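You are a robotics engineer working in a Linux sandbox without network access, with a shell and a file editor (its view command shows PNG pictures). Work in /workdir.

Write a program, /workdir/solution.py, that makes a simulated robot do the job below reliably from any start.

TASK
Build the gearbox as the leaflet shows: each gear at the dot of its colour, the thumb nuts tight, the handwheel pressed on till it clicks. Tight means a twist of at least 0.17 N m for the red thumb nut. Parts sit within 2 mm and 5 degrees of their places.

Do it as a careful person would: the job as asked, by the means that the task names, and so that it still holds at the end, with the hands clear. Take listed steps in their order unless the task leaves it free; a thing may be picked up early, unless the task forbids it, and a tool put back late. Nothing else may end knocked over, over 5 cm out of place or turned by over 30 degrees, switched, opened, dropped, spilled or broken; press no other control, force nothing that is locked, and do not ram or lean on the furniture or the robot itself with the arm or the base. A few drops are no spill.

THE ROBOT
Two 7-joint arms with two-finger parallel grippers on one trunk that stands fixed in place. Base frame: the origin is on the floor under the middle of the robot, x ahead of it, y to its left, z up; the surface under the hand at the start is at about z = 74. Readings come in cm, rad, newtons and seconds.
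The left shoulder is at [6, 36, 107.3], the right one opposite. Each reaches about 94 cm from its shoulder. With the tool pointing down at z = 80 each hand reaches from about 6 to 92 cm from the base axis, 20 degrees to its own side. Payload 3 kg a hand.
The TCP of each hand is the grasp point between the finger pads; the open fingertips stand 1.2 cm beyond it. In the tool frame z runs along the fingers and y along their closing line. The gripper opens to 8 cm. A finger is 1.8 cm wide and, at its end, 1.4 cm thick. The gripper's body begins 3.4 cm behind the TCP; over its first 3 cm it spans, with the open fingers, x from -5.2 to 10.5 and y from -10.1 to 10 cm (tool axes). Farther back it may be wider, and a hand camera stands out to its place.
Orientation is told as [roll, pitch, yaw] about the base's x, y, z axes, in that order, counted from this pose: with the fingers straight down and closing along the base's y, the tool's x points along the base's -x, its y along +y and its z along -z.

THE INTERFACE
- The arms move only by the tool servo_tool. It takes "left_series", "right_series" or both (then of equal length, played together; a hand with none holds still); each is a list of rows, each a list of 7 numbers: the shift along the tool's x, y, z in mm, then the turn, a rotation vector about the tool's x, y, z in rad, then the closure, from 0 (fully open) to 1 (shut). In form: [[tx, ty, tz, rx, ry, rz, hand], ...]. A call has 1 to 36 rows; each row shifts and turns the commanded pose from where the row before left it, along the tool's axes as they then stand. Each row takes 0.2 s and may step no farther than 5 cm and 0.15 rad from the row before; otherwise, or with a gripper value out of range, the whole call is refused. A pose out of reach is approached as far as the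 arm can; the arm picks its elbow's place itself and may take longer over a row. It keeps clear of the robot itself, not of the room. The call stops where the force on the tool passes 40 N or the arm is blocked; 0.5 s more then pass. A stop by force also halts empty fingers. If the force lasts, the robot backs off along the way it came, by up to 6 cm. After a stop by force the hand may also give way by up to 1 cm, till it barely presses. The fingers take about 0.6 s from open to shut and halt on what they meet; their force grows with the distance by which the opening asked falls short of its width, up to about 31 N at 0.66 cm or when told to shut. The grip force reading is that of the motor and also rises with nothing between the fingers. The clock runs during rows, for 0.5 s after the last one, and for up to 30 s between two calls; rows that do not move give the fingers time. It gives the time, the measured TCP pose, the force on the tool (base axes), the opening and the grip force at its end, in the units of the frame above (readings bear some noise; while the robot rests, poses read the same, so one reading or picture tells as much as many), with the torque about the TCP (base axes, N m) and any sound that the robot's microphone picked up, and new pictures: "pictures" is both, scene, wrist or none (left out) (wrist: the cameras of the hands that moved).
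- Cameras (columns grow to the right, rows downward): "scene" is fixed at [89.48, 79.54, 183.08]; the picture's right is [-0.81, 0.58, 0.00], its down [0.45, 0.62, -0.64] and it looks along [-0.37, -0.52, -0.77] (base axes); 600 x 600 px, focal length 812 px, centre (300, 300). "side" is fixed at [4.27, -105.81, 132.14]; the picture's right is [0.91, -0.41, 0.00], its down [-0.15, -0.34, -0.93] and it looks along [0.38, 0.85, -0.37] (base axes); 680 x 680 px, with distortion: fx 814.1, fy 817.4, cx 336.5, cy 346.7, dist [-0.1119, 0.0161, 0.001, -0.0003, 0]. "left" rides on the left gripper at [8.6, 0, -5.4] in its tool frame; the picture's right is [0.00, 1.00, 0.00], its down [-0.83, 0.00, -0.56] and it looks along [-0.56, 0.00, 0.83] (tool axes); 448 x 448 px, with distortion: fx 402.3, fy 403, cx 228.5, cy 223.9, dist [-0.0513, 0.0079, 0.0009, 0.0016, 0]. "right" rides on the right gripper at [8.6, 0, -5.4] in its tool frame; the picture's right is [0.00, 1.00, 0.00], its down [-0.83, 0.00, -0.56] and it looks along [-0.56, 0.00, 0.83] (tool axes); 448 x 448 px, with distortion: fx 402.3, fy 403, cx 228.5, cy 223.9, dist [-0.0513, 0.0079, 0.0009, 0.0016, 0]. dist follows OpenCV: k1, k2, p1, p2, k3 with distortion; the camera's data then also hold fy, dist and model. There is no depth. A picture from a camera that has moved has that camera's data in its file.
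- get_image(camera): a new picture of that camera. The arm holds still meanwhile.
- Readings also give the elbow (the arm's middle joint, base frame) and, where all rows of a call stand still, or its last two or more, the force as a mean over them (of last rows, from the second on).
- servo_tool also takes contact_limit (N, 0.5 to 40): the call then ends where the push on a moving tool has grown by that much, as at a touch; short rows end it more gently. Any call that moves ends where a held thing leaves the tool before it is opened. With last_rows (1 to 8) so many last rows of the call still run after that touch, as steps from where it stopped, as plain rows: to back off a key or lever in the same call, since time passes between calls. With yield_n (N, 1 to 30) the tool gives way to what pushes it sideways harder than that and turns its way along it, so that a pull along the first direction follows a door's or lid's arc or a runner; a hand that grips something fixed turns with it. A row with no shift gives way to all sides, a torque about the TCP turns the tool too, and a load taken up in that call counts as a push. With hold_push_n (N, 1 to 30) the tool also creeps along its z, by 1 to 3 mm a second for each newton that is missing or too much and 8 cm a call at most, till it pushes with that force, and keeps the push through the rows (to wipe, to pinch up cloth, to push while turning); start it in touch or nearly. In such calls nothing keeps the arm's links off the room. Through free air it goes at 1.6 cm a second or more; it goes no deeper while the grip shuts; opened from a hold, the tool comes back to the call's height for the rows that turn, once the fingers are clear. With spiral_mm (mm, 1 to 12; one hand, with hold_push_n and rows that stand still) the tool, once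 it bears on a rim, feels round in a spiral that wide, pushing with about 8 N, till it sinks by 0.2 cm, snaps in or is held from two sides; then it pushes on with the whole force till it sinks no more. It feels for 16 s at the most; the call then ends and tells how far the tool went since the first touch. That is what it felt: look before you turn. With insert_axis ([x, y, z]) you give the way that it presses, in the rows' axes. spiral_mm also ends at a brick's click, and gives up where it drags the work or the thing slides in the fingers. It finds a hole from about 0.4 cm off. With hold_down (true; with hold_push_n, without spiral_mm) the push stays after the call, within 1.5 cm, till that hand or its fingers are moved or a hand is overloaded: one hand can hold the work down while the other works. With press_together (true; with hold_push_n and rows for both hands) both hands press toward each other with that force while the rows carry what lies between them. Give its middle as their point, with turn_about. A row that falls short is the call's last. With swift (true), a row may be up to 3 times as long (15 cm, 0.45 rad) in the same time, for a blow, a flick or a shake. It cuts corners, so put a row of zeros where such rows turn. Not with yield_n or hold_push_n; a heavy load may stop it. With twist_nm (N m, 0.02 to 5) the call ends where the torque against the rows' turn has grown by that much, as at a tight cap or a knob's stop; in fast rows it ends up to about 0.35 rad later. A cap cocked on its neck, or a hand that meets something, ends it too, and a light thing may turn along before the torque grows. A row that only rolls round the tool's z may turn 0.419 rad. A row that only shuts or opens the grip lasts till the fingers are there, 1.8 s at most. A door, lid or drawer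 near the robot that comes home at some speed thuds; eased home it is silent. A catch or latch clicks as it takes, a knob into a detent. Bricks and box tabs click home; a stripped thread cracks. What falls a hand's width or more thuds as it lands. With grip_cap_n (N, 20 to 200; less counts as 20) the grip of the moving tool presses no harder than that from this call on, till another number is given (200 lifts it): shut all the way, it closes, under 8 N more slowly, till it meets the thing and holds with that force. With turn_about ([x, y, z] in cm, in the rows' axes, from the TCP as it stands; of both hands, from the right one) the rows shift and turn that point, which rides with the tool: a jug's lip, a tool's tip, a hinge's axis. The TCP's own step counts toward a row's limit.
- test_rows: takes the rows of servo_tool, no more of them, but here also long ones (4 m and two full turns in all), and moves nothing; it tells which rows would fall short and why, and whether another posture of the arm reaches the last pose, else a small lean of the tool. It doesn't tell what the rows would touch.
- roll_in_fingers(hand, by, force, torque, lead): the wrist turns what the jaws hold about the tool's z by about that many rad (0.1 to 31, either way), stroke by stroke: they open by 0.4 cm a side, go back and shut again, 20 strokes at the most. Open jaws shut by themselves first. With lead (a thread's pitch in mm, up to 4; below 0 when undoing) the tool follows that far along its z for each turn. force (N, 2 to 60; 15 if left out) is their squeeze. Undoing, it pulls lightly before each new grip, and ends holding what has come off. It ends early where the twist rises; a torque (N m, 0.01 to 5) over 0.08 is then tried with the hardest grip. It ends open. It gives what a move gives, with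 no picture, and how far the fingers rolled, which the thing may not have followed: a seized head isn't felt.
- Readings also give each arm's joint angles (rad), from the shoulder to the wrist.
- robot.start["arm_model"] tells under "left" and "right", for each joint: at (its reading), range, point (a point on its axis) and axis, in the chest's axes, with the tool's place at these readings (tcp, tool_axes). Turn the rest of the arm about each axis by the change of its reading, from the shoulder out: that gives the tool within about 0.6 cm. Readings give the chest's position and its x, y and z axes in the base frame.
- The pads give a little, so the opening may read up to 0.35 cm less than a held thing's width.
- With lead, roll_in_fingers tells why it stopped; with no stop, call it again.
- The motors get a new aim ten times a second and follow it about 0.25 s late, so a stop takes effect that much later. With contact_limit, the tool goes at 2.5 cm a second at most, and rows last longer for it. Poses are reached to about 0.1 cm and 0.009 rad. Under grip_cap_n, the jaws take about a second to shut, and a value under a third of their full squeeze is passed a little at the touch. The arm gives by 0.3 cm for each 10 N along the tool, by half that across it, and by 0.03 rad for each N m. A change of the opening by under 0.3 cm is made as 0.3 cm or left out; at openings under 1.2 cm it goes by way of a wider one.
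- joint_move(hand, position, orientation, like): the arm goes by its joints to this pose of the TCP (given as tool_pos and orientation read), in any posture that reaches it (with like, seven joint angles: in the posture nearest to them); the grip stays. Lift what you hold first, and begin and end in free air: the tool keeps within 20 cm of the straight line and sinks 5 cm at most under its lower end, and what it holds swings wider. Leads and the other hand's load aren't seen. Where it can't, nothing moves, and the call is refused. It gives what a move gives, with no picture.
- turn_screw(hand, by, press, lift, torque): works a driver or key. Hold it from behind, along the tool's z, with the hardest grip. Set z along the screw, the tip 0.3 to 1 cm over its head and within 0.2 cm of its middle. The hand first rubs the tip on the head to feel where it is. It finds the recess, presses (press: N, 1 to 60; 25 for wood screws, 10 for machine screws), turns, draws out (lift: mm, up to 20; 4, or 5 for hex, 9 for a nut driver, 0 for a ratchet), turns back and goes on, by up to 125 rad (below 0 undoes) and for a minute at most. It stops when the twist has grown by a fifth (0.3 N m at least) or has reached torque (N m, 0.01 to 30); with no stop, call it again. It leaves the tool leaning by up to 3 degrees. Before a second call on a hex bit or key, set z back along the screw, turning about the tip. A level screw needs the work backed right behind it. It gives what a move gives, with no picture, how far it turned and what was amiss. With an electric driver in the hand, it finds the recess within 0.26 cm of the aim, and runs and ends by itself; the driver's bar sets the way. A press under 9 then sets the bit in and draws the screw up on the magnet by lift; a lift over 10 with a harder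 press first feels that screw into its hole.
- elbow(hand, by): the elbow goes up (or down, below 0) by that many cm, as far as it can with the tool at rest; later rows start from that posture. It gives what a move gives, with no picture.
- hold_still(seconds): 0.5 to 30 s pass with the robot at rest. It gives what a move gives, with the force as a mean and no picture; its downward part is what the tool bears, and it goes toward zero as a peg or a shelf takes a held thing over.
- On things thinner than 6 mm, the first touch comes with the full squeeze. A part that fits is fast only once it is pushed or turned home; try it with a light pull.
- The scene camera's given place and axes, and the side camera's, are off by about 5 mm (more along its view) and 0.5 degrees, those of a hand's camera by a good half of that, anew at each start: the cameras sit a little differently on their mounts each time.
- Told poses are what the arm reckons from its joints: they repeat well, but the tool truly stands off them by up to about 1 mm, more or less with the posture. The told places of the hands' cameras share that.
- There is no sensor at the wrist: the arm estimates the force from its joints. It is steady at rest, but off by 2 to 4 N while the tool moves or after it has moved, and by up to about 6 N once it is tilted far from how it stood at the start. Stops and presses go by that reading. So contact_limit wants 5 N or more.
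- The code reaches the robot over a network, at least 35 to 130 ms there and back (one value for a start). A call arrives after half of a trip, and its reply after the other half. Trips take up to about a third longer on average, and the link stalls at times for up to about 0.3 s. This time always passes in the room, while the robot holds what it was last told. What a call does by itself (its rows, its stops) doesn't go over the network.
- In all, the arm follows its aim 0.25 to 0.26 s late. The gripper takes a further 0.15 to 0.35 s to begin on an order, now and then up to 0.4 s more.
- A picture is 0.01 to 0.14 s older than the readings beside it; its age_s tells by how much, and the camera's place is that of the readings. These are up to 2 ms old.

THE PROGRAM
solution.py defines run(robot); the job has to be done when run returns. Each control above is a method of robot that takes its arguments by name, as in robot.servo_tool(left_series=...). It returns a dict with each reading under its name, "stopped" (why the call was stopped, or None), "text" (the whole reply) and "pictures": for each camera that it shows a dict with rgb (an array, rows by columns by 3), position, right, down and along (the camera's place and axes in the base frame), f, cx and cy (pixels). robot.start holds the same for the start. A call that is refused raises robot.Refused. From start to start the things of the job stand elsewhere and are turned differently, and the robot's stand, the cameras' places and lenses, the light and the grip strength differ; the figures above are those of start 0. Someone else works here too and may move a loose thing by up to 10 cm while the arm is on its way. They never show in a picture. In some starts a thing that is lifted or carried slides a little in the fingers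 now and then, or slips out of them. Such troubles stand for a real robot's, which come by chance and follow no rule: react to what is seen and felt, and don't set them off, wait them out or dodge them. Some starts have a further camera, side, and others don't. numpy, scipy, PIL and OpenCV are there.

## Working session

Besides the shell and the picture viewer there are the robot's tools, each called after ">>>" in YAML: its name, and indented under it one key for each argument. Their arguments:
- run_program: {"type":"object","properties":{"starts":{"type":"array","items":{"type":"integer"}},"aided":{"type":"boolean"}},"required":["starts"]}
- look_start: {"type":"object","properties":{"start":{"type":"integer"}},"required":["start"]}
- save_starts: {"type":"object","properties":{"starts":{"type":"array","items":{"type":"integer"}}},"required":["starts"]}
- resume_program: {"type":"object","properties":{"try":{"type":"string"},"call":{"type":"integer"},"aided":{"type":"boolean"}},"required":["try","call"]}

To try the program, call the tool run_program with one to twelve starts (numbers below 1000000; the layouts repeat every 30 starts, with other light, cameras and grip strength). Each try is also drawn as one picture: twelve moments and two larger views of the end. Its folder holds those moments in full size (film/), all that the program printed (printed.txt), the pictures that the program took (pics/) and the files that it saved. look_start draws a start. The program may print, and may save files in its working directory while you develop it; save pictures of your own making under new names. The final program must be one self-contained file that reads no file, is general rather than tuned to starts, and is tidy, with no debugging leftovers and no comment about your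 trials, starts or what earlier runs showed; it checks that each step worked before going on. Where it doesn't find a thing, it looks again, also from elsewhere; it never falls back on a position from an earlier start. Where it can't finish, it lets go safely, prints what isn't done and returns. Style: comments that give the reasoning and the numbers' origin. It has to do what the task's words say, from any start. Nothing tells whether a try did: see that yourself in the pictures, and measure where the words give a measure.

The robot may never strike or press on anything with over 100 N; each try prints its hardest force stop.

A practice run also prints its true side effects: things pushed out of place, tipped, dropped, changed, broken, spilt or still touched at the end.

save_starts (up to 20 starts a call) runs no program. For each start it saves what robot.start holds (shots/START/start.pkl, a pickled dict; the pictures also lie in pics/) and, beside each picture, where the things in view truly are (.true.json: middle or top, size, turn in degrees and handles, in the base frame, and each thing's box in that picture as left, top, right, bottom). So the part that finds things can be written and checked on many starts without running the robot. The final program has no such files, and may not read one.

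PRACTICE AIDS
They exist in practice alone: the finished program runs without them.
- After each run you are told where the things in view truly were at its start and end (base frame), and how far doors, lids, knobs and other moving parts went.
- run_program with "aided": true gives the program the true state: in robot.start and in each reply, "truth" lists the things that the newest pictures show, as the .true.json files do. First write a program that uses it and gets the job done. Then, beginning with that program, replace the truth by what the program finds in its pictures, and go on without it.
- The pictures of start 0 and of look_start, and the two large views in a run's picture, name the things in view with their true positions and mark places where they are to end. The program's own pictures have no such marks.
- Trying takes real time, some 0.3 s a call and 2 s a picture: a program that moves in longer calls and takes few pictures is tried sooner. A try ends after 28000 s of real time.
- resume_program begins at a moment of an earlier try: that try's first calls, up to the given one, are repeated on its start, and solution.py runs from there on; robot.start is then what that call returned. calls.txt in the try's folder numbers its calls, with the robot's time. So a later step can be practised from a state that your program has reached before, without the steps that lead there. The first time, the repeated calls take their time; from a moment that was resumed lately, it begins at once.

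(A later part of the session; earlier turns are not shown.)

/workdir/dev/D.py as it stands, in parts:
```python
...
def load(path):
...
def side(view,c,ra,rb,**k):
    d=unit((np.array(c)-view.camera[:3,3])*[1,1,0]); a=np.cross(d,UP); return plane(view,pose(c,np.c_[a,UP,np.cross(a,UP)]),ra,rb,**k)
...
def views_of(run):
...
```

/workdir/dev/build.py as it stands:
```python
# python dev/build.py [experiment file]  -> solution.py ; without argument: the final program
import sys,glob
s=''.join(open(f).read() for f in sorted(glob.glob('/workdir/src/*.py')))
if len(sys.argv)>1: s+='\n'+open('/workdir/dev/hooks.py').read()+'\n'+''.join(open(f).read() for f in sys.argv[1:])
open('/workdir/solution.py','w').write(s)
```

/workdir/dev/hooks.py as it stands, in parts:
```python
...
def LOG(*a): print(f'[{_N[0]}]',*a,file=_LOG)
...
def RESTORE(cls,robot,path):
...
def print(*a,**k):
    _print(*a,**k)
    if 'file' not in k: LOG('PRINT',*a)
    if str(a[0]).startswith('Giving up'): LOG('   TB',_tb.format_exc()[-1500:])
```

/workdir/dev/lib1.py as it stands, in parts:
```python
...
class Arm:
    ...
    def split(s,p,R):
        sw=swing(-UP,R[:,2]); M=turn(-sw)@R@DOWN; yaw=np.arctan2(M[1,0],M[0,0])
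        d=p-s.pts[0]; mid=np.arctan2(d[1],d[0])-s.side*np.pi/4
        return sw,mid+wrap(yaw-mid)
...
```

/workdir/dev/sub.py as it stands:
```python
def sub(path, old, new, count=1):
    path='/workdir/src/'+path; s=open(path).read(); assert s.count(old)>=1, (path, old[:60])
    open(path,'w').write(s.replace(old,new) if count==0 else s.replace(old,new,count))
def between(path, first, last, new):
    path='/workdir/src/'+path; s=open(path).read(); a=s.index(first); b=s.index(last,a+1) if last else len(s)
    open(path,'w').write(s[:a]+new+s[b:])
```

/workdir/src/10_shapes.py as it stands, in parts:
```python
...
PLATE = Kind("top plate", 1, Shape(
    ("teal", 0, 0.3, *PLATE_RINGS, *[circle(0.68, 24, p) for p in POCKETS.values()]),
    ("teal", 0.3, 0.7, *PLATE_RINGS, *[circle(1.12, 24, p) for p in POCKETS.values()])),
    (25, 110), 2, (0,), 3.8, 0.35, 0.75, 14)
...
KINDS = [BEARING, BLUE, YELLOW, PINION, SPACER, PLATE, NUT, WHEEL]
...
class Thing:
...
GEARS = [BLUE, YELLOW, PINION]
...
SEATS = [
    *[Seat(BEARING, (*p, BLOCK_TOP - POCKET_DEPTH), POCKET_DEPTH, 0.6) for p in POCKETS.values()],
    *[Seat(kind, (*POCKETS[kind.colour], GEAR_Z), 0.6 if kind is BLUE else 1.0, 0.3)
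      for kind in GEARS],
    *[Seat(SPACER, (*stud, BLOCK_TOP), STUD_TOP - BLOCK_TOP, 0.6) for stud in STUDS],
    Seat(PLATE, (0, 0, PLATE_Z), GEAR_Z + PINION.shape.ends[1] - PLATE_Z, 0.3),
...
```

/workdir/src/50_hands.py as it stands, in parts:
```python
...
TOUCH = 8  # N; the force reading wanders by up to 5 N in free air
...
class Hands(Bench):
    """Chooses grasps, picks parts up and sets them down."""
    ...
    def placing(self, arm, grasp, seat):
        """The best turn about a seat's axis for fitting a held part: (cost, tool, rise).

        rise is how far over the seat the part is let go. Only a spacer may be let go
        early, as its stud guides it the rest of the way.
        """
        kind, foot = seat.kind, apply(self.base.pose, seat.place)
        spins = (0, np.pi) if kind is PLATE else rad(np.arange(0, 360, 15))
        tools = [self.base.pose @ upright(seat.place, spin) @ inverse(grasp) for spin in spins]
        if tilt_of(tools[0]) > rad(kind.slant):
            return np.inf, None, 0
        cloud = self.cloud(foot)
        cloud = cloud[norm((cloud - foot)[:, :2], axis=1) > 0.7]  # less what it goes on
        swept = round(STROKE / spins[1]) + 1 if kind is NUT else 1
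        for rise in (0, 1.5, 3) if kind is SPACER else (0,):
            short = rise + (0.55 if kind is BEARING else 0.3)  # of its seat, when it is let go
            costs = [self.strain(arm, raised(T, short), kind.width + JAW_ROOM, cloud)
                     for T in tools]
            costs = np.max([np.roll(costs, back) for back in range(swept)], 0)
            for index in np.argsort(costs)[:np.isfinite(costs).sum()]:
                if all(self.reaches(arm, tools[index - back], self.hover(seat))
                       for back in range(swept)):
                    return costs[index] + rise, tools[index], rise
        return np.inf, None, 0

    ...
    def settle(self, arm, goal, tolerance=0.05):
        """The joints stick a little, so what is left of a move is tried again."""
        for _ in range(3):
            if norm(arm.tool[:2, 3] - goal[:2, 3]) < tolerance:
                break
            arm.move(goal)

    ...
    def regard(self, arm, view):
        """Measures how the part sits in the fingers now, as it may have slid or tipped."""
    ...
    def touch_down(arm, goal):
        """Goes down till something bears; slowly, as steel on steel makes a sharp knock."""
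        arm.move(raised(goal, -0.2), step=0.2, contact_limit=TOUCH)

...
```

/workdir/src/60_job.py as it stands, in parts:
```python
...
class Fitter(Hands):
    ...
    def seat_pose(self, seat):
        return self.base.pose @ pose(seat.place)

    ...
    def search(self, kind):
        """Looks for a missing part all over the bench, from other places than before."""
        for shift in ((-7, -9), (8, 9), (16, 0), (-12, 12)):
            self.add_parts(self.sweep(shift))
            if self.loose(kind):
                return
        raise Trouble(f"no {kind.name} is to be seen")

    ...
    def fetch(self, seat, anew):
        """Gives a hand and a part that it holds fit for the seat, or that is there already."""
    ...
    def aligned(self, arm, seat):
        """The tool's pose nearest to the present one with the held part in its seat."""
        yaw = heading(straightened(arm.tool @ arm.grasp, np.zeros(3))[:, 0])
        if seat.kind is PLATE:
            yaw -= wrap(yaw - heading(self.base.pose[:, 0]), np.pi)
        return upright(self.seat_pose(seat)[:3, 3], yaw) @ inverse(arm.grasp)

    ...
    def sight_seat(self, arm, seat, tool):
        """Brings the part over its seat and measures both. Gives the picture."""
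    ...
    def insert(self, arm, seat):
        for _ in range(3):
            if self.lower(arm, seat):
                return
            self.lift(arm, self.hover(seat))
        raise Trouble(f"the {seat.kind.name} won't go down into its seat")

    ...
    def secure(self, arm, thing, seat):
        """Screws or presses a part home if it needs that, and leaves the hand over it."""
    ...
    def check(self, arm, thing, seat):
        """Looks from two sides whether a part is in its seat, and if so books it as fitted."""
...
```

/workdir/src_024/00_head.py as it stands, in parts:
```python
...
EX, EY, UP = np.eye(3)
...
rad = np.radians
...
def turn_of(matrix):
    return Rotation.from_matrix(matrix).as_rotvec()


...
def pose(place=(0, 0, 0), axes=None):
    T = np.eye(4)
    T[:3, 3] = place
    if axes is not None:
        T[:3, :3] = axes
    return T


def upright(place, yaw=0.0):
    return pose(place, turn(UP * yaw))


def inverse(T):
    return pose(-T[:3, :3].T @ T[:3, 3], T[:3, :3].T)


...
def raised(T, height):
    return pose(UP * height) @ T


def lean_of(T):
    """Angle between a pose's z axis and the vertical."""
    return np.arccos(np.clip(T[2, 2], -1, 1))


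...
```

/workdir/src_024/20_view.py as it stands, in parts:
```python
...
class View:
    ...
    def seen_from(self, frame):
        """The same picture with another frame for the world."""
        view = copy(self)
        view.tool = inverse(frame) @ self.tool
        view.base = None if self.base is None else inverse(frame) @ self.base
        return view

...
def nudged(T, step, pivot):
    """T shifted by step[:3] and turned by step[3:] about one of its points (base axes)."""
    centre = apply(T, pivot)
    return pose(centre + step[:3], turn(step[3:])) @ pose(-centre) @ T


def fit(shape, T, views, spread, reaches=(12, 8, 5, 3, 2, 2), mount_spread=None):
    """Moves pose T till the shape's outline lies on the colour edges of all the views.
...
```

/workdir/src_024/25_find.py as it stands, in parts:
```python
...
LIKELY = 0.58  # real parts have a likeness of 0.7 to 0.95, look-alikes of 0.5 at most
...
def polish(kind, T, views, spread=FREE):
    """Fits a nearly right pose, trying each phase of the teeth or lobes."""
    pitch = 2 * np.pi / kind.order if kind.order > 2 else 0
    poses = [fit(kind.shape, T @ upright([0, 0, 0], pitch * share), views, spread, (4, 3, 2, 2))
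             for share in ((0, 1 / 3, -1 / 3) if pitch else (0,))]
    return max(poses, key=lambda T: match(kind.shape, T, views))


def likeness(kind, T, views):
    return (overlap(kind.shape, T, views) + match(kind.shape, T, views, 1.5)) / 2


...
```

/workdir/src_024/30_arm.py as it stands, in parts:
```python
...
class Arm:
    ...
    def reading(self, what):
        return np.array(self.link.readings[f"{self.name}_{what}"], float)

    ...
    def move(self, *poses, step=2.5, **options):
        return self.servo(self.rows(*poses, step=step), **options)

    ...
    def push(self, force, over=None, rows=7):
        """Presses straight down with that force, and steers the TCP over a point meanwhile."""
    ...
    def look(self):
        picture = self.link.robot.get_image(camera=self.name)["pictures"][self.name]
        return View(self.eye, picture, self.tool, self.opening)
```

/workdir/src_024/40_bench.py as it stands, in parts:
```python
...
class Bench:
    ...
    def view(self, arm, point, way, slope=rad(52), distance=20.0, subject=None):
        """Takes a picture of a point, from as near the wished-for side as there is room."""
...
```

```bash
cd /workdir; cat dev/calls; for a in "35 238 249" "39 206 216" "53 208 220" "54 253 263" "59 310 320"; do set -- $a; echo "== $1"; dev/calls 024_start$1 $2 $3 250; done
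```

```text
#!/bin/bash
# dev/calls run from to
awk -v a=$2 -v b=$3 '{n=substr($1,2)+0; if(n>=a&&n<=b) print}' /workdir/runs/$1/log.txt | grep -v SAVED | sed -E "s/'insert_axis': \[[^]]*\],? ?//; s/ T \[[^]]*\]//; s/ +/ /g; s/contact_limit/cl/; s/hold_push_n/hp/; s/stopped in row ([0-9]+) \([a-z ]*\):/STOP\1/; s/the force on the tool changed by as much as was asked.*/touch/" | cut -c1-${4:-190}
== 35
[238] look left sight_seat<lower
[238] REGARD [-0.04 0. 0.35] by [-0. 0.01 0.01] [-0. -0. 0.2] like 0.93
[238] TRACK [ 0.06 -0.03 0. ] -0.0
[239] servo l 3 {'cl': 8} t 340.8 p [56.34, 6.88, 81.65] [-0.002, 0.011, -1.007] F [0.7, -0.8, 1.2] w 0.67 35.9 
[240] servo l 5 t 342.4 p [56.39, 6.42, 81.72] [0.0, 0.005, -1.005] F [0.6, 6.2, 3.2] w 0.67 35.9 
[241] servo l 1 t 343.4 p [56.38, 6.32, 81.76] [0.009, 0.007, -1.007] F [0.6, 9.2, 5.6] w 0.67 35.6 
[242] servo l 1 t 344.1 p [56.39, 6.3, 81.76] [0.005, 0.009, -1.005] F [0.7, 10.2, 7.7] w 0.67 35.9 
[243] servo l 1 t 344.9 p [56.37, 6.35, 81.68] [-0.004, 0.0, -1.007] F [2.7, 10.6, 11.2] w 0.67 35.8 
[244] servo l 6 {'cl': 8} t 346.4 p [56.31, 6.02, 81.39] [-0.002, -0.002, -1.011] F [0.3, 0.1, 0.7] w 0.7 35.9 STOP5 touch
[245] servo l 7 {'hp': 10, } t 348.4 p [56.35, 6.03, 81.39] [-0.002, -0.002, -1.012] F [-1.6, 0.2, 10.1] w 0.7 35.7 
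[246] servo l 4 {'hp': 10, 'spiral_mm': 2.5, } t 365.1 p [56.05, 6.4, 80.81] [-0.002, -0.005, -1.009] F [-0.3, -3.9, 8.5] w 0.67 36.0 the left tool went since the first touch: [-0.31, 0.36, -0.58]
[246] SINK orange pinion True [-0.25 0.15 -0.05]
[247] servo l 5 {'hp': 3, } t 366.7 p [56.14, 6.57, 80.8] [0.0, -0.001, -1.009] F [0.7, -2.3, 1.7] w 0.67 36.2 
[248] servo l 1 t 367.6 p [56.13, 6.57, 80.8] [0.0, -0.001, -1.009] F [0.9, -2.6, 0.8] w 1.76 0.1 
[249] servo l 3 t 368.8 p [56.11, 6.59, 86.78] [0.0, -0.001, -1.009] F [1.3, -0.1, -1.1] w 1.76 0.1 
== 39
[206] look left sight_seat<lower
[206] REGARD [ 0.03 -0.01 0.63] by [-0. -0.01 0. ] [-0. 0. 0.1] like 0.92
[206] TRACK [-0.06 0.05 0. ] 0.1
[207] servo l 3 {'cl': 8} t 296.7 p [62.26, 2.01, 81.17] [0.005, 0.007, -1.056] F [1.0, -0.2, 1.5] w 0.62 35.2 
[208] servo l 4 t 298.0 p [62.6, 1.98, 81.11] [-0.009, 0.007, -1.058] F [-3.5, 0.0, 1.8] w 0.62 34.5 
[209] servo l 1 t 298.8 p [62.75, 1.92, 81.23] [-0.003, -0.002, -1.049] F [-4.4, -0.2, 3.1] w 0.64 35.2 
[210] servo l 1 t 299.6 p [62.74, 1.98, 81.15] [0.0, 0.004, -1.051] F [-4.2, 0.1, 2.5] w 0.64 34.6 
[211] servo l 5 {'cl': 8} t 301.1 p [62.78, 1.95, 81.03] [0.0, 0.004, -1.052] F [-2.4, 0.0, 2.5] w 0.64 35.2 STOP5 touch
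[212] servo l 7 {'hp': 10, } t 303.1 p [62.81, 1.92, 81.02] [0.003, 0.0, -1.053] F [-4.8, -0.2, 9.7] w 0.64 35.3 
[213] servo l 4 {'hp': 10, 'spiral_mm': 2.5, } t 319.9 p [62.68, 1.97, 80.54] [0.047, -0.004, -1.045] F [0.7, 5.4, 7.9] w 0.66 35.2 the left tool went since the first touch: [-0.12, 0.05, -0.48]
[213] SINK yellow gear True [-0.08 -0.01 0.11]
[214] servo l 5 {'hp': 3, } t 321.5 p [62.6, 1.91, 80.57] [0.04, -0.002, -1.054] F [-0.5, 3.3, 2.7] w 0.66 35.1 
[215] servo l 1 t 322.7 p [62.6, 1.77, 80.55] [0.044, -0.009, -1.054] F [-0.1, 0.2, 1.0] w 1.76 0.1 
[216] servo l 3 t 323.9 p [62.36, 1.66, 86.5] [0.044, -0.009, -1.054] F [-0.1, 0.4, 0.1] w 1.76 0.0 
== 53
[208] look left sight_seat<lower
[208] REGARD [0.08 0.01 0.65] by [ 0.01 -0. 0. ] [0. 0. 0.] like 0.92
[208] TRACK [-0.01 -0.02 0. ] -0.2
[209] servo l 3 {'cl': 8} t 307.4 p [52.42, 13.9, 81.18] [-0.002, -0.009, -0.856] F [0.5, -0.5, 0.6] w 0.66 26.0 
[210] servo l 4 t 308.9 p [52.37, 13.53, 81.19] [0.002, 0.003, -0.853] F [-1.0, 5.0, 3.8] w 0.66 26.2 
[211] servo l 1 t 309.7 p [52.32, 13.42, 81.23] [0.004, 0.003, -0.853] F [-0.5, 5.8, 4.9] w 0.66 25.6 
[212] servo l 1 t 310.7 p [52.42, 13.28, 81.17] [-0.002, -0.007, -0.852] F [0.6, 5.3, 3.8] w 0.65 26.0 
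[213] servo l 1 t 311.5 p [52.19, 13.2, 80.96] [-0.003, -0.003, -0.859] F [0.3, 0.3, -0.5] w 0.65 25.6 
[214] servo l 4 {'cl': 8} t 312.9 p [52.29, 13.16, 80.96] [-0.003, -0.003, -0.859] F [0.1, -0.3, -0.1] w 0.66 26.0 STOP4 touch
[215] servo l 7 {'hp': 10, } t 314.9 p [52.29, 13.15, 80.96] [0.0, -0.007, -0.859] F [-0.9, 0.8, 10.3] w 0.66 25.7 
[216] servo l 4 {'hp': 10, 'spiral_mm': 2.5, } t 331.7 p [52.2, 13.02, 80.9] [0.004, -0.007, -0.875] F [2.2, -0.6, 6.7] w 0.66 25.5 the left tool went since the first touch: [-0.08, -0.13, -0.05]
[217] servo l 4 {'hp': 10, 'spiral_mm': 4, } t 348.5 p [52.03, 13.43, 80.57] [-0.004, 0.029, -0.853] F [-3.5, 6.0, 9.8] w 0.66 26.5 the left tool went since the first touch: [-0.18, 0.43, -0.34]
[217] SINK yellow gear True [-0.29 0.08 0.17]
[218] servo l 5 {'hp': 3, } t 350.1 p [52.0, 13.42, 80.58] [-0.005, 0.028, -0.853] F [-2.2, 5.0, 2.7] w 0.66 25.6 
[219] servo l 1 t 351.8 p [51.99, 13.42, 80.58] [-0.005, 0.026, -0.853] F [-1.5, 0.3, 1.3] w 1.77 0.0 
[220] servo l 3 t 353.0 p [52.18, 13.21, 86.56] [-0.007, 0.017, -0.853] F [-0.7, 0.3, -0.5] w 1.77 0.1 
== 54
[253] look left sight_seat<lower
[253] REGARD [0.01 0.05 0.63] by [ 0.01 0. -0. ] [ 0. -0. -0.1] like 0.92
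[253] TRACK [0.01 0.01 0. ] -0.1
[254] servo l 3 {'cl': 8} t 378.6 p [62.06, 10.53, 81.19] [0.0, 0.0, -0.855] F [-0.4, 1.3, -1.2] w 0.64 41.7 
[255] servo l 4 t 380.1 p [62.18, 10.13, 81.09] [-0.002, 0.011, -0.853] F [-0.2, 2.6, -1.0] w 0.64 41.9 
[256] servo l 1 t 380.9 p [62.3, 10.01, 81.24] [0.002, 0.005, -0.854] F [1.1, 2.4, -0.6] w 0.64 41.7 
[257] servo l 1 t 381.8 p [62.18, 9.98, 81.2] [0.002, 0.002, -0.852] F [-0.4, 3.6, 0.0] w 0.64 41.3 
[258] servo l 5 {'cl': 8} t 383.3 p [62.27, 9.87, 81.02] [0.004, -0.002, -0.852] F [0.3, 0.0, -0.9] w 0.64 41.8 STOP4 touch
[259] servo l 7 {'hp': 10, } t 385.3 p [62.31, 9.86, 81.02] [0.0, -0.007, -0.86] F [0.6, 2.8, 9.7] w 0.64 41.7 
[260] servo l 4 {'hp': 10, 'spiral_mm': 2.5, } t 402.2 p [62.61, 9.79, 80.9] [0.003, -0.003, -0.874] F [1.0, 2.4, 5.7] w 0.64 41.9 the left tool went since the first touch: [0.29, -0.05, -0.14]
[261] servo l 4 {'hp': 10, 'spiral_mm': 4, } t 419.0 p [62.83, 10.48, 80.57] [-0.007, -0.007, -0.848] F [0.0, 4.9, 7.6] w 0.64 42.2 the left tool went since the first touch: [0.22, 0.68, -0.32]
[261] SINK yellow gear True [0.61 0.51 0.15]
[262] servo l 5 {'hp': 3, } t 420.7 p [62.77, 10.44, 80.58] [-0.007, -0.008, -0.848] F [1.2, 4.9, 3.5] w 0.64 41.7 
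[263] servo l 1 t 422.2 p [62.76, 10.44, 80.59] [-0.007, -0.008, -0.848] F [0.5, 1.3, -0.4] w 1.74 0.0 
== 59
[310] look left sight_seat<lower
[310] REGARD [ 0.02 -0.02 0.28] by [ 0. -0. -0.01] [ 0. 0. -0.2] like 0.95
[310] TRACK [ 0. -0.05 0. ] -0.0
[311] servo l 3 {'cl': 8} t 473.9 p [62.72, 11.07, 81.51] [0.003, -0.003, -0.695] F [-2.8, 1.0, 0.4] w 0.67 24.2 
[312] servo l 4 t 475.3 p [62.74, 10.65, 81.49] [-0.004, 0.002, -0.693] F [-3.7, 5.0, 0.2] w 0.67 23.7 
[313] servo l 1 t 476.1 p [62.77, 10.59, 81.54] [0.0, 0.004, -0.691] F [-3.5, 7.0, 0.7] w 0.67 24.2 
[314] servo l 1 t 476.9 p [62.79, 10.57, 81.56] [0.004, 0.0, -0.698] F [-3.7, 7.6, 0.6] w 0.67 24.0 
[315] servo l 1 t 477.7 p [62.73, 10.55, 81.58] [-0.002, 0.004, -0.695] F [-3.1, 7.5, 1.9] w 0.67 23.7 
[316] servo l 5 {'cl': 8} t 479.1 p [62.72, 10.44, 81.44] [0.004, -0.005, -0.693] F [-2.7, 4.1, 0.9] w 0.67 24.4 STOP4 touch
[317] servo l 7 {'hp': 10, } t 481.2 p [62.81, 10.4, 81.43] [0.002, -0.009, -0.691] F [-1.1, 6.3, 10.8] w 0.7 23.8 
[318] servo l 4 {'hp': 10, 'spiral_mm': 2.5, } t 498.0 p [62.49, 10.52, 80.97] [-0.021, 0.005, -0.672] F [-1.9, 0.9, 9.6] w 0.7 23.7 the left tool went since the first touch: [-0.29, 0.1, -0.46]
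[318] SINK orange pinion True [-0.24 0. 0.19]
[319] servo l 5 {'hp': 3, } t 499.6 p [62.41, 10.52, 80.96] [-0.026, 0.005, -0.679] F [-0.5, -1.3, 2.7] w 0.7 24.4 
[320] servo l 1 t 500.8 p [62.39, 10.51, 80.85] [-0.026, 0.005, -0.679] F [-1.7, -1.3, 0.0] w 1.7 0.1 
```

```bash
cd /workdir; cat > dev/gears.py <<'E'
import sys,glob,re
for run in sorted(sum([glob.glob(f'runs/{n}_start*') for n in sys.argv[1:]],[])):
    L=open(run+'/log.txt').read().split('\n'); out=[]
    for i,l in enumerate(L):
        m=re.search(r'SINK (blue|yellow|orange) \w+ (\w+) \[(.*)\]',l)
        if not m: continue
        j=i
        while 'TRACK' not in L[j]: j-=1
        seg=L[j+1:i]; sp=sum('spiral' in x for x in seg); hp=sum('hold_push' in x for x in seg)-sp
        F=[eval(re.search(r'F (\[.*?\])',x).group(1)) for x in seg if ' F [' in x and 'contact' not in x and 'hold_push' not in x]
        f=max([(a*a+b*b)**.5 for a,b,c in F]+[0])
        nxt=next((x for x in L[i:] if 'FILLED' in x or 'PRINT' in x or 'SINK' in x and x is not l),'')
        v=[float(x) for x in m.group(3).split()]
        out.append(f"{m.group(1)[0]}:F{f:.0f}{'p'*hp}{'S'*sp} {(v[0]**2+v[1]**2)**.5:.2f}/{v[2]:+.2f}{'' if 'FILLED' in nxt else ' FAIL'}")
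    print(run[5:],' | '.join(out))
E
python dev/gears.py 020 021 024
```

```text
020_start10 b:F0 0.05/-0.05 | y:F1 0.02/-0.04 | o:F6pS 0.23/-0.03
020_start12 b:F1 0.05/-0.03 | y:F1 0.02/-0.02 | o:F1 0.02/-0.01
020_start15 b:F0 0.06/-0.12 | y:F8pS 0.36/-0.09 | o:F3p 0.01/-0.09
020_start16 b:F2 0.02/-0.04 | y:F5 0.00/-0.02 | o:F2pS 0.26/+0.04
020_start18 b:F0 0.08/-0.05 | y:F9pS 0.16/-0.11 | o:F0 0.10/-0.01
020_start2 b:F0 0.05/-0.13 | y:F3 0.05/-0.10 | o:F4pS 0.13/-0.09
020_start20 b:F0 0.06/-0.10 | y:F2 0.03/-0.02 | o:F0 0.04/+0.00
020_start21 b:F1 0.02/-0.08 | y:F1 0.04/-0.03 | o:F0 0.01/+0.01
020_start27 b:F1 0.04/-0.09 | y:F3 0.03/-0.06 | o:F1 0.02/-0.04
020_start3 b:F2 0.03/+0.06 | y:F1 0.03/+0.08 | o:F3 0.05/+0.10
020_start6 b:F2 0.06/-0.11 | y:F2 0.11/-0.10 | o:F1 0.05/-0.06
020_start8 b:F2p 0.09/+0.01 | y:F7pS 0.19/-0.02 | o:F2 0.03/-0.04
021_start0 b:F0 0.02/-0.13 | y:F1 0.01/-0.08 | o:F2p 0.00/-0.10
021_start1 b:F1 0.03/-0.12 | y:F1p 0.03/-0.03 | o:F1 0.03/-0.08
021_start11 b:F2 0.02/-0.13 | y:F1 0.03/-0.06 | o:F2 0.05/-0.08
021_start14 b:F4 0.04/-0.03 | y:F2 0.01/+0.01 | o:F4 0.04/-0.02
021_start17 b:F0 0.04/-0.11 | y:F1 0.02/-0.10 | o:F1 0.07/-0.00
021_start19 b:F1 0.01/-0.04 | y:F1 0.04/-0.03 | o:F1p 0.03/-0.00
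021_start2 b:F0 0.01/-0.20 | y:F2p 0.06/-0.13 | o:F2p 0.03/-0.05
021_start21 b:F1 0.04/-0.06 | y:F8pS 0.38/-0.07 | o:F2p 0.03/+0.02
021_start22 b:F1 0.03/-0.10 | y:F2 0.02/-0.07 | o:F3 0.03/-0.02
021_start4 b:F1 0.01/-0.06 | y:F1 0.04/-0.05 | o:F2 0.04/+0.04
021_start7 b:F2 0.03/-0.09 | y:F6pSS 0.38/-0.12 | o:F2 0.01/-0.05
021_start8 b:F0 0.03/-0.10 | y:F2p 0.02/-0.09 | o:F2 0.03/-0.10
024_start31 b:F0 0.04/+0.04 | y:F2 0.06/-0.01 | o:F1 0.01/-0.04
024_start35 b:F0 0.04/-0.08 | y:F3 0.03/-0.08 | o:F11pS 0.29/-0.05 FAIL
024_start36 b:F0 0.02/-0.11 | y:F3 0.08/-0.03 | o:F1p 0.06/-0.07
024_start39 b:F2 0.05/-0.11 | y:F4pS 0.08/+0.11 FAIL
024_start40 b:F2 0.06/-0.05 | y:F5pS 0.32/-0.11 | o:F1 0.01/+0.03
024_start43 b:F1 0.07/-0.08 | y:F10pS 0.45/+0.01 | o:F2 0.05/-0.01
024_start53 b:F0 0.09/-0.09 | y:F6pSS 0.30/+0.17 FAIL | y:F0 0.08/-0.07 | o:F1 0.05/-0.03
024_start54 b:F0 0.03/-0.08 | y:F4pSS 0.80/+0.15 FAIL | y:F1 0.04/-0.03 | o:F1 0.04/-0.03
024_start55 b:F0 0.02/+0.02 | y:F1 0.01/-0.01 | o:F2 0.03/-0.03
024_start56 b:F2 0.02/-0.11 | y:F1 0.05/-0.08 | o:F1 0.02/-0.07
024_start58 b:F4 0.06/-0.10 | y:F3 0.05/-0.04 | o:F2 0.05/-0.09
024_start59 b:F2 0.06/-0.03 | y:F4 0.04/+0.06 | o:F8pS 0.24/+0.19 FAIL | o:F3 0.03/-0.00
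```

```bash
cd /workdir; cat dev/show.py; grep -n "look" runs/024_start35/log.txt | awk -F'[][]' '$2>=289 && $2<=300' | cut -c1-80; python dev/show.py 024_start35 3 1 252 291 293
```

```text
# python dev/show.py run cols scale n1 n2 ...  -> v/a.png ; no numbers: list
exec(open('dev/D.py').read())
V=views_of(sys.argv[1])
if len(sys.argv)==2: print([(v.n,v.tag) for v in V])
else:
    W=[v for v in V if str(v.n) in sys.argv[4:]]
    mont([v.rgb[:,:,::-1].copy() for v in W],'v/a.png',int(sys.argv[2]),float(sys.argv[3]),[f'{v.n} {v.tag}' for v in W])
380:[289]     look right sweep<take_stock
384:[292]     look left view<inspect
386:[294]     look left view<inspect
391:[296]     look left sweep<take_stock
393:[298]     look left sweep<take_stock
395:[300]     look left sweep<take_stock
```

```bash
cd /workdir; python dev/show.py 024_start35 3 1 252 292 294
```

```text
(no output)
```

View /workdir/v/a.png

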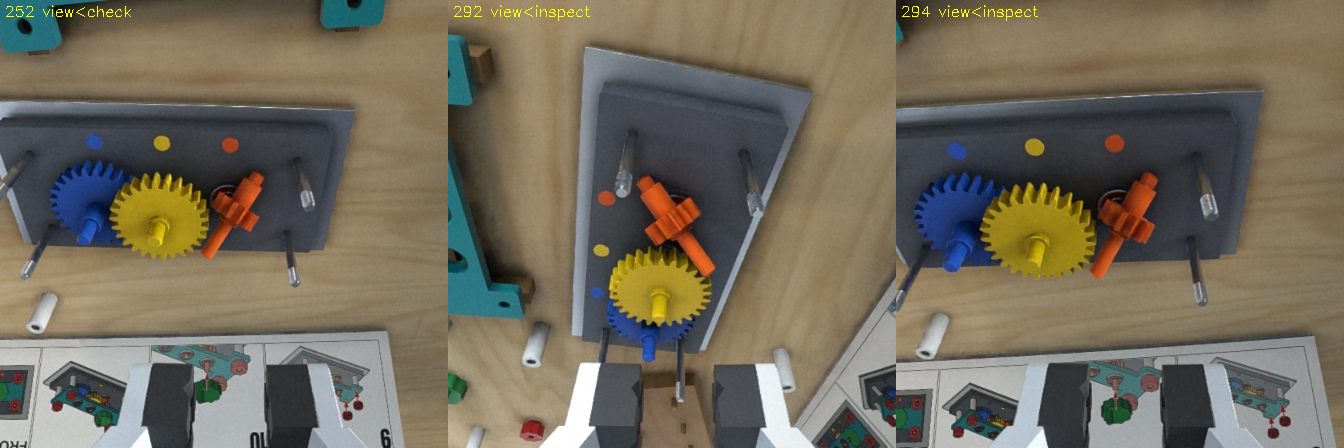

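```bash
cd /workdir; cat > dev/x9.py <<'E'
def run(robot):
    b=RESTORE(Fitter,robot,'/workdir/runs/024_start53/state_3.pkl'); rng=np.random.default_rng(1); res={}
    for seat in SEATS[4:6]:
        arm,thing=b.fetch(seat,False); kind=seat.kind
        for rep in range(22):
            if rep%4==0:
                _,tool,rise=b.placing(arm,arm.grasp,seat); b.sight_seat(arm,seat,tool); goal0=b.aligned(arm,seat)
            foot=b.seat_pose(seat)[:3,3]
            for name in ('A','B','C'):
                spun=lambda a: upright(foot,rad(a))@pose(-foot)
                goal=spun(rng.uniform(-15,15))@goal0; over=raised(goal,0.75); side=lambda d: pose(b.base.pose[:3,0]*d)
                a0={'A':0,'B':-30,'C':0}[name]
                arm.move(side(0.55)@spun(a0)@raised(goal,1.35),side(0.55)@spun(a0)@over,contact_limit=TOUCH)
                if name=='A': arm.move(over,step=0.15)
                if name=='B': arm.move(side(0.3)@spun(-30)@over,over,step=0.15)
                if name=='C': arm.move(side(0.3)@over,side(0.15)@spun(15)@over,side(0.05)@spun(-15)@over,over,step=0.15)
                F=arm.reading('wrist_force')@b.base.pose[:3,0]; d=(arm.tool-over)[:3,3]@b.base.pose[:3,0]
                b.settle(arm,over); b.touch_down(arm,goal); z=arm.tool[2,3]-goal[2,3]
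                if z>0.3: arm.push(6); z2=arm.tool[2,3]-goal[2,3]
                else: z2=z
                LOG('RES',kind.name,name,'F %.1f d %.2f z %.2f %.2f'%(F,d,z,z2)); res.setdefault((kind.name,name),[]).append('X' if z2>0.3 else 'p' if z>0.3 else '.')
                arm.move(raised(arm.tool,2.0),step=0.5)
                if arm.has_lost_load: print('lost'); break
        for k,v in res.items(): print(k,''.join(v))
        b.insert(arm,seat); b.secure(arm,thing,seat); b.check(arm,thing,seat)
E
python dev/build.py dev/x9.py; python -c "
import pickle;print(pickle.load(open('runs/024_start53/state_3.pkl','rb'))['n'])"; sed -n 190,194p runs/024_start53/calls.txt | cut -c1-120
```

```text
192
190 278.3 s get_image
191 280.7 s joint_move
192 280.8 s get_image
193 284.7 s joint_move
194 284.8 s get_image
```

>>> resume_program:
  try: "024_start53"
  call: 192

```text
start 53: the program crashed; ended at 896 s after 386 calls; force stops 0; side effects: none; picture: runs/025_start53/film.png
truly, at the start (base frame, cm): gearbox base middle [52.3, 13.5, 77.3], turned -94.0 degrees; orange pinion middle [54.6, 56.6, 76.9], turned 125.0 degrees; yellow double gear middle [68.3, 42.3, 76.4], turned 172.0 degrees; blue output gear middle [61.7, 33.5, 76.4], turned -30.0 degrees; ball bearing middle [42.0, 45.6, 76.4], turned -104.0 degrees; ball bearing middle [40.6, 40.4, 76.4], turned -104.0 degrees; ball bearing middle [39.3, 35.2, 76.4], turned -104.0 degrees; ball bearing middle [36.7, 47.0, 76.4], turned -104.0 degrees; ball bearing middle [35.4, 41.7, 76.4], turned -104.0 degrees; ball bearing middle [34.0, 36.5, 76.4], turned -104.0 degrees; white spacer middle [38.0, -12.6, 75.6], turned -30.0 degrees; white spacer middle [32.8, -12.7, 75.6], turned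 -157.0 degrees; white spacer middle [61.1, -8.6, 75.6], turned 120.0 degrees; white spacer middle [39.7, 12.8, 75.6], turned -41.0 degrees; teal top plate middle [30.6, 17.6, 75.7], turned -89.0 degrees; red thumb nut middle [39.3, 2.2, 74.7], turned -84.0 degrees
truly, at the end (base frame, cm): gearbox base middle [52.3, 13.5, 77.3], turned -94.0 degrees; orange pinion middle [54.6, 56.6, 76.9], turned 125.0 degrees; yellow double gear middle [52.6, 15.5, 77.9], turned 121.0 degrees; blue output gear middle [52.2, 9.9, 78.0], turned -38.0 degrees; ball bearing middle [52.0, 9.6, 75.8], turned 169.0 degrees; ball bearing middle [52.3, 13.4, 75.8], turned -157.0 degrees; ball bearing middle [52.6, 17.3, 75.8], turned -148.0 degrees; ball bearing middle [36.7, 47.0, 76.4], turned -104.0 degrees; ball bearing middle [35.4, 41.8, 76.4], turned -104.0 degrees; ball bearing middle [34.1, 36.5, 76.4], turned -104.0 degrees; white spacer middle [38.0, -12.6, 75.6], turned -30.0 degrees; white spacer middle [32.8, -12.7, 75.6], turned -157.0 degrees; white spacer middle [61.1, -8.6, 75.6], turned 120.0 degrees; white spacer middle [39.7, 12.8, 75.6], turned -41.0 degrees; teal top plate middle [30.6, 17.6, 75.7], turned -89.0 degrees; red thumb nut middle [39.3, 2.2, 74.7], turned -84.0 degrees
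('yellow gear', 'A') XXp...................
('yellow gear', 'B') XX.p.p....p...........
('yellow gear', 'C') XX.pp.................
Traceback (most recent call last):
  File "solution.py", line 2039, in run
    b.insert(arm,seat); b.secure(arm,thing,seat); b.check(arm,thing,seat)
                                                  ~~~~~~~^^^^^^^^^^^^^^^^
  File "solution.py", line 1906, in check
    raise Trouble(f"the {kind.name} is not in its seat")
<run_path>.Trouble: the yellow gear is not in its seat
```

```bash
cd /workdir; dev/lg 025_start53 | cut -c1-110 | head -50; dev/lg 025_start53 | tail -12
```

```text
[196] INSPECT left yellow gear [68.35 42.3  76.34] lean 0
[204] REGARD [-0.01  0.02  0.77] by [0.02 0.02 0.06] [ 0.  0. -0.] like 0.90
[204] PICKED left yellow gear pitch 0 [-0.   0.   0.7] 0.66
[208] REGARD [0.   0.02 0.77] by [ 0.01 -0.   -0.  ] [-0.  0.  0.] like 0.91
[208] TRACK [-0.02 -0.02  0.  ] -0.1
[213] RES yellow gear A F 4.3 d 0.10 z 0.52 0.51
[221] RES yellow gear B F 0.1 d -0.05 z 0.52 0.51
[228] RES yellow gear C F -0.4 d -0.00 z 0.48 0.48
[234] RES yellow gear A F 1.3 d -0.04 z 0.48 0.47
[239] RES yellow gear B F 0.7 d 0.04 z 0.52 0.51
[247] RES yellow gear C F -0.4 d -0.00 z 0.47 0.45
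[252] RES yellow gear A F 0.2 d -0.02 z 0.40 0.16
[257] RES yellow gear B F 0.8 d 0.05 z 0.24 0.24
[261] RES yellow gear C F -0.4 d 0.02 z 0.22 0.22
[266] RES yellow gear A F -0.3 d 0.04 z 0.27 0.27
[271] RES yellow gear B F -0.1 d -0.03 z 0.52 0.25
[276] RES yellow gear C F -0.4 d -0.01 z 0.31 0.30
[281] REGARD [0.   0.02 0.77] by [0. 0. 0.] [0. 0. 0.] like 0.41
[281] TRACK [0.02 0.   0.  ] 0.0
[285] RES yellow gear A F 0.1 d 0.05 z 0.29 0.29
[291] RES yellow gear B F 1.1 d 0.02 z 0.27 0.27
[299] RES yellow gear C F -0.3 d 0.02 z 0.32 0.29
[303] RES yellow gear A F 0.7 d 0.00 z 0.30 0.30
[310] RES yellow gear B F 0.5 d -0.04 z 0.32 0.30
[315] RES yellow gear C F -0.2 d -0.10 z 0.27 0.27
[319] RES yellow gear A F 0.2 d -0.02 z 0.29 0.29
[323] RES yellow gear B F 0.5 d 0.03 z 0.29 0.29
[327] RES yellow gear C F -0.1 d -0.01 z 0.27 0.27
[331] RES yellow gear A F 1.0 d 0.02 z 0.28 0.28
[337] RES yellow gear B F -0.0 d -0.04 z 0.26 0.26
[344] RES yellow gear C F 0.7 d 0.02 z 0.24 0.24
[349] REGARD [0.   0.02 0.77] by [0. 0. 0.] [0. 0. 0.] like 0.43
[349] TRACK [-0.   -0.01  0.  ] 0.1
[352] RES yellow gear A F 1.0 d 0.04 z 0.20 0.20
[356] RES yellow gear B F 0.8 d -0.03 z 0.18 0.18
[360] RES yellow gear C F 0.7 d 0.02 z 0.29 0.29
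[365] RES yellow gear A F 1.5 d 0.03 z 0.26 0.26
[369] RES yellow gear B F 0.9 d 0.00 z 0.29 0.29
[373] RES yellow gear C F 0.1 d 0.04 z 0.20 0.20
[377] RES yellow gear A F 0.5 d 0.01 z 0.27 0.27
[382] RES yellow gear B F -0.2 d 0.04 z 0.31 0.28
[387] RES yellow gear C F 0.0 d -0.06 z 0.27 0.27
[391] RES yellow gear A F 0.7 d -0.05 z 0.28 0.28
[395] RES yellow gear B F 0.3 d 0.01 z 0.25 0.25
[399] RES yellow gear C F 1.0 d -0.02 z 0.24 0.24
[404] REGARD [0.   0.02 0.77] by [0. 0. 0.] [0. 0. 0.] like 0.43
[404] TRACK [ 0.03 -0.01  0.  ] -0.1
[407] RES yellow gear A F 1.8 d 0.01 z 0.30 0.30
[413] RES yellow gear B F 0.4 d -0.01 z 0.29 0.29
[419] RES yellow gear C F 0.3 d 0.07 z 0.25 0.25
[551] RES yellow gear C F 1.0 d 0.01 z 0.21 0.21
[555] RES yellow gear A F 2.2 d 0.01 z 0.19 0.19
[560] RES yellow gear B F 0.8 d -0.04 z 0.22 0.22
[565] RES yellow gear C F 1.6 d -0.03 z 0.22 0.22
[566] PRINT ('yellow gear', 'A') XXp...................
[566] PRINT ('yellow gear', 'B') XX.p.p....p...........
[566] PRINT ('yellow gear', 'C') XX.pp.................
[570] REGARD [0.   0.02 0.77] by [0. 0. 0.] [0. 0. 0.] like 0.45
[570] TRACK [ 0.02 -0.03  0.  ] 0.0
[573] SINK yellow gear True [-0.05  0.    0.23]
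[578] TRACK [-0.03  0.05  0.  ] 0.1
[578] SITS yellow gear [ 0.005  0.47  -0.055] 1.6 0.42 0.05
```

```bash
cd /workdir; cat > /tmp/e.py <<'E'
exec(open('dev/sub.py').read())
between('50_hands.py','''        views, options = [view.seen_from(held)], []''','''    @staticmethod
    def touch_down''','''        views, best = [view.seen_from(held)], (0, None)
        steady, slid = [0.05, 0.05, 0.15, 0, 0, 0.1], [0.12, 0.12, 0.4, 0.08, 0.08, 0.2]
        # Between flat pads it can only sag, or swing about their line.
        guesses = [(0.85, slid, slide, 0) for slide in (0, 0.5, 1)] + [
            (0.7, slid, 0, sign * angle) for angle in (10, 22, 38) for sign in (1, -1)]
        for enough, spread, slide, angle in [(1, steady, 0, 0), *guesses]:
            if best[0] < enough:
                step = np.r_[-held[2, :3] * slide, arm.grasp[1, :3] * rad(angle)]
                T = fit(kind.shape, nudged(pose(), step, UP * kind.hold), views, spread,
                        (10, 6, 4, 2, 2))
                T = polish(kind, T, views, np.multiply(spread, [0.3] * 5 + [1]))
                doubt = 0.07 * (spread is slid) + 0.05 * (angle != 0)
                best = max(best, (likeness(kind, T, views) - doubt, T), key=lambda b: b[0])
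        if best[0] > LIKELY:  # a spacer can't be made out before the white leaflet
            arm.grasp = arm.grasp @ best[1]

''')
E
python /tmp/e.py; cat > dev/t_regard.py <<'E'
exec(open('dev/D.py').read())
class A: has_lost_load=False
import collections
S=collections.defaultdict(list)
for run in sys.argv[1:]:
    for v in views_of(run):
        if v.load and any(t in v.tag for t in('sight_seat','pick','set_down')):
            k=[k for k in KINDS if k.name==v.load][0]
            if k is PLATE and 'sight' in v.tag: continue
            a=A(); a.load=Thing(k.shape,None,k); a.grasp=v.grasp; t=time.time(); Hands.regard(None,a,v); t=time.time()-t
            d=np.degrees(turn_of((a.grasp@inverse(v.grasp))[:3,:3])); l=likeness(k,v.tool@a.grasp,[v]); S[k.name].append(l)
            sw=np.degrees(np.arccos(np.clip(a.grasp[:3,2]@v.grasp[:3,2],-1,1)))
            if sw>3 or l<0.62: print(run,v.n,v.tag,k.name,'swing %.0f'%sw,d.round(0),'like %.2f t %.1f'%(l,t))
for k in S: print(k,len(S[k]),np.percentile(S[k],[0,5,25,50]))
E
python dev/t_regard.py 025_start53 $(cd runs; ls -d 024_*)
```

```text
025_start53 281 sight_seat<run yellow gear swing 19 [ 0. 19. -3.] like 0.81 t 1.1
025_start53 349 sight_seat<run yellow gear swing 19 [ 1. 19. -1.] like 0.81 t 0.9
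025_start53 404 sight_seat<run yellow gear swing 20 [ 1. 20.  0.] like 0.80 t 1.0
025_start53 470 sight_seat<run yellow gear swing 20 [ 1. 20. -0.] like 0.80 t 1.0
025_start53 538 sight_seat<run yellow gear swing 20 [ 1. 20. -0.] like 0.80 t 1.0
025_start53 570 sight_seat<lower yellow gear swing 18 [ 1. 18.  1.] like 0.79 t 1.0
024_start31 710 pick<g handwheel swing 9 [-1.  9. -1.] like 0.83 t 0.2
024_start36 591 set_down<g thumb nut swing 17 [ -0. -17.   1.] like 0.80 t 0.6
024_start40 251 sight_seat<lower spacer swing 0 [0. 0. 0.] like 0.48 t 0.3
024_start43 534 sight_seat<lower thumb nut swing 0 [0. 0. 0.] like 0.51 t 0.6
024_start58 382 pick<g spacer swing 0 [0. 0. 0.] like 0.57 t 0.2
024_start58 594 sight_seat<lower thumb nut swing 0 [0. 0. 1.] like 0.61 t 0.6
024_start58 665 sight_seat<lower thumb nut swing 0 [0. 0. 0.] like 0.52 t 0.6
024_start59 703 sight_seat<lower thumb nut swing 0 [-0.  0.  0.] like 0.60 t 0.5
024_start59 738 sight_seat<lower thumb nut swing 0 [0. 0. 1.] like 0.59 t 0.6
yellow gear 36 [0.789 0.799 0.881 0.902]
bearing 139 [0.874 0.889 0.916 0.931]
blue gear 24 [0.82  0.869 0.934 0.937]
orange pinion 27 [0.775 0.811 0.864 0.918]
spacer 80 [0.484 0.76  0.91  0.955]
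top plate 10 [0.665 0.707 0.798 0.829]
thumb nut 83 [0.51  0.615 0.858 0.951]
handwheel 22 [0.804 0.827 0.9   0.944]
```

```bash
cd /workdir; cat > /tmp/e.py <<'E'
exec(open('dev/sub.py').read())
sub('50_hands.py','''            costs = np.max([np.roll(costs, back) for back in range(swept)], 0)
''','''            costs = np.max([np.roll(costs, back) for back in range(swept)], 0)
            if kind in GEARS[1:]:  # its mate's push would swing it unless that meets a pad
                costs += [4 * abs(T[:3, 1] @ self.base.pose[:3, 1]) for T in tools]
''')
E
python /tmp/e.py
cat > dev/x9.py <<'E'
def run(robot):
    b=RESTORE(Fitter,robot,'/workdir/runs/024_start53/state_3.pkl'); rng=np.random.default_rng(1); res={}
    for seat in SEATS[4:6]:
        arm,thing=b.fetch(seat,False); kind=seat.kind; fresh=True
        for rep in range(20):
            for name in ('A','B','C'):
                if fresh:
                    _,tool,rise=b.placing(arm,arm.grasp,seat); b.sight_seat(arm,seat,tool); goal0=b.aligned(arm,seat); fresh=False
                foot=b.seat_pose(seat)[:3,3]
                spun=lambda a: upright(foot,rad(a))@pose(-foot)
                goal=spun(rng.uniform(-15,15))@goal0; over=raised(goal,0.75); side=lambda d: pose(b.base.pose[:3,0]*d)
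                a0={'A':0,'B':-30,'C':0}[name]
                arm.move(side(0.55)@spun(a0)@raised(goal,1.35),side(0.55)@spun(a0)@over,contact_limit=TOUCH)
                if name=='A': arm.move(over,step=0.15)
                if name=='B': arm.move(side(0.3)@spun(-30)@over,over,step=0.15)
                if name=='C': arm.move(side(0.3)@over,side(0.15)@spun(15)@over,side(0.05)@spun(-15)@over,over,step=0.15)
                F=arm.reading('wrist_force')@b.base.pose[:3,0]; d=(arm.tool-over)[:3,3]@b.base.pose[:3,0]
                b.settle(arm,over); b.touch_down(arm,goal); z=arm.tool[2,3]-goal[2,3]
                if z>0.3: arm.push(6); z2=arm.tool[2,3]-goal[2,3]
                else: z2=z
                extra=''
                if z>0.12 or rep%5==0:
                    b.regard(arm,b.look(arm)); H=arm.tool@arm.grasp; extra='foot %s lean %.0f'%((H[:3,3]-foot).round(2),np.degrees(lean_of(H))); fresh=z>0.12
                LOG('RES',kind.name,name,'F %.1f d %.2f z %.2f %.2f'%(F,d,z,z2),extra); res.setdefault((kind.name,name),[]).append('X' if z2>0.15 else 'p' if z>0.3 else '.')
                arm.move(raised(arm.tool,2.0),step=0.5)
        for k,v in res.items(): print(k,''.join(v))
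        b.insert(arm,seat); b.secure(arm,thing,seat); b.check(arm,thing,seat)
E
python dev/build.py dev/x9.py
```

```text
(no output)
```

>>> resume_program:
  try: "024_start53"
  call: 192

```text
start 53: the program ran to its end; ended at 1489 s after 830 calls; force stops 1, the hardest at 51 N; side effects: none; picture: runs/026_start53/film.png
truly, at the start (base frame, cm): gearbox base middle [52.3, 13.5, 77.3], turned -94.0 degrees; orange pinion middle [54.6, 56.6, 76.9], turned 125.0 degrees; yellow double gear middle [68.3, 42.3, 76.4], turned 172.0 degrees; blue output gear middle [61.7, 33.5, 76.4], turned -30.0 degrees; ball bearing middle [42.0, 45.6, 76.4], turned -104.0 degrees; ball bearing middle [40.6, 40.4, 76.4], turned -104.0 degrees; ball bearing middle [39.3, 35.2, 76.4], turned -104.0 degrees; ball bearing middle [36.7, 47.0, 76.4], turned -104.0 degrees; ball bearing middle [35.4, 41.7, 76.4], turned -104.0 degrees; ball bearing middle [34.0, 36.5, 76.4], turned -104.0 degrees; white spacer middle [38.0, -12.6, 75.6], turned -30.0 degrees; white spacer middle [32.8, -12.7, 75.6], turned -157.0 degrees; white spacer middle [61.1, -8.6, 75.6], turned 120.0 degrees; white spacer middle [39.7, 12.8, 75.6], turned -41.0 degrees; teal top plate middle [30.6, 17.6, 75.7], turned -89.0 degrees; red thumb nut middle [39.3, 2.2, 74.7], turned -84.0 degrees
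truly, at the end (base frame, cm): gearbox base middle [52.3, 13.4, 77.3], turned -94.0 degrees; orange pinion middle [52.6, 17.2, 78.5], turned 115.0 degrees; yellow double gear middle [52.3, 13.3, 77.9], turned 58.0 degrees; blue output gear middle [52.0, 9.5, 77.9], turned -80.0 degrees; ball bearing middle [52.3, 13.3, 75.8], turned -157.0 degrees; ball bearing middle [52.6, 17.2, 75.8], turned -148.0 degrees; ball bearing middle [36.7, 47.0, 76.4], turned -104.0 degrees; ball bearing middle [35.4, 41.8, 76.4], turned -104.0 degrees; ball bearing middle [34.1, 36.5, 76.4], turned -104.0 degrees; white spacer middle [38.0, -12.6, 75.6], turned -30.0 degrees; white spacer middle [32.8, -12.7, 75.6], turned -157.0 degrees; white spacer middle [61.1, -8.6, 75.6], turned 120.0 degrees; white spacer middle [39.7, 12.8, 75.6], turned -41.0 degrees; teal top plate middle [30.6, 17.6, 75.7], turned -89.0 degrees; red thumb nut middle [39.3, 2.2, 74.7], turned -84.0 degrees; red thumb nut middle [43.3, -9.8, 74.7], turned 62.0 degrees
('yellow gear', 'A') .XX....X..........X.
('yellow gear', 'B') ................X...
('yellow gear', 'C') ..Xp.....X.....X....
('yellow gear', 'A') .XX....X..........X.
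('yellow gear', 'B') ................X...
('yellow gear', 'C') ..Xp.....X.....X....
('orange pinion', 'A') ..X..X....X..XX.p..p
('orange pinion', 'B') ..X.X...............
('orange pinion', 'C') .XX.p.....X..p....pp
```

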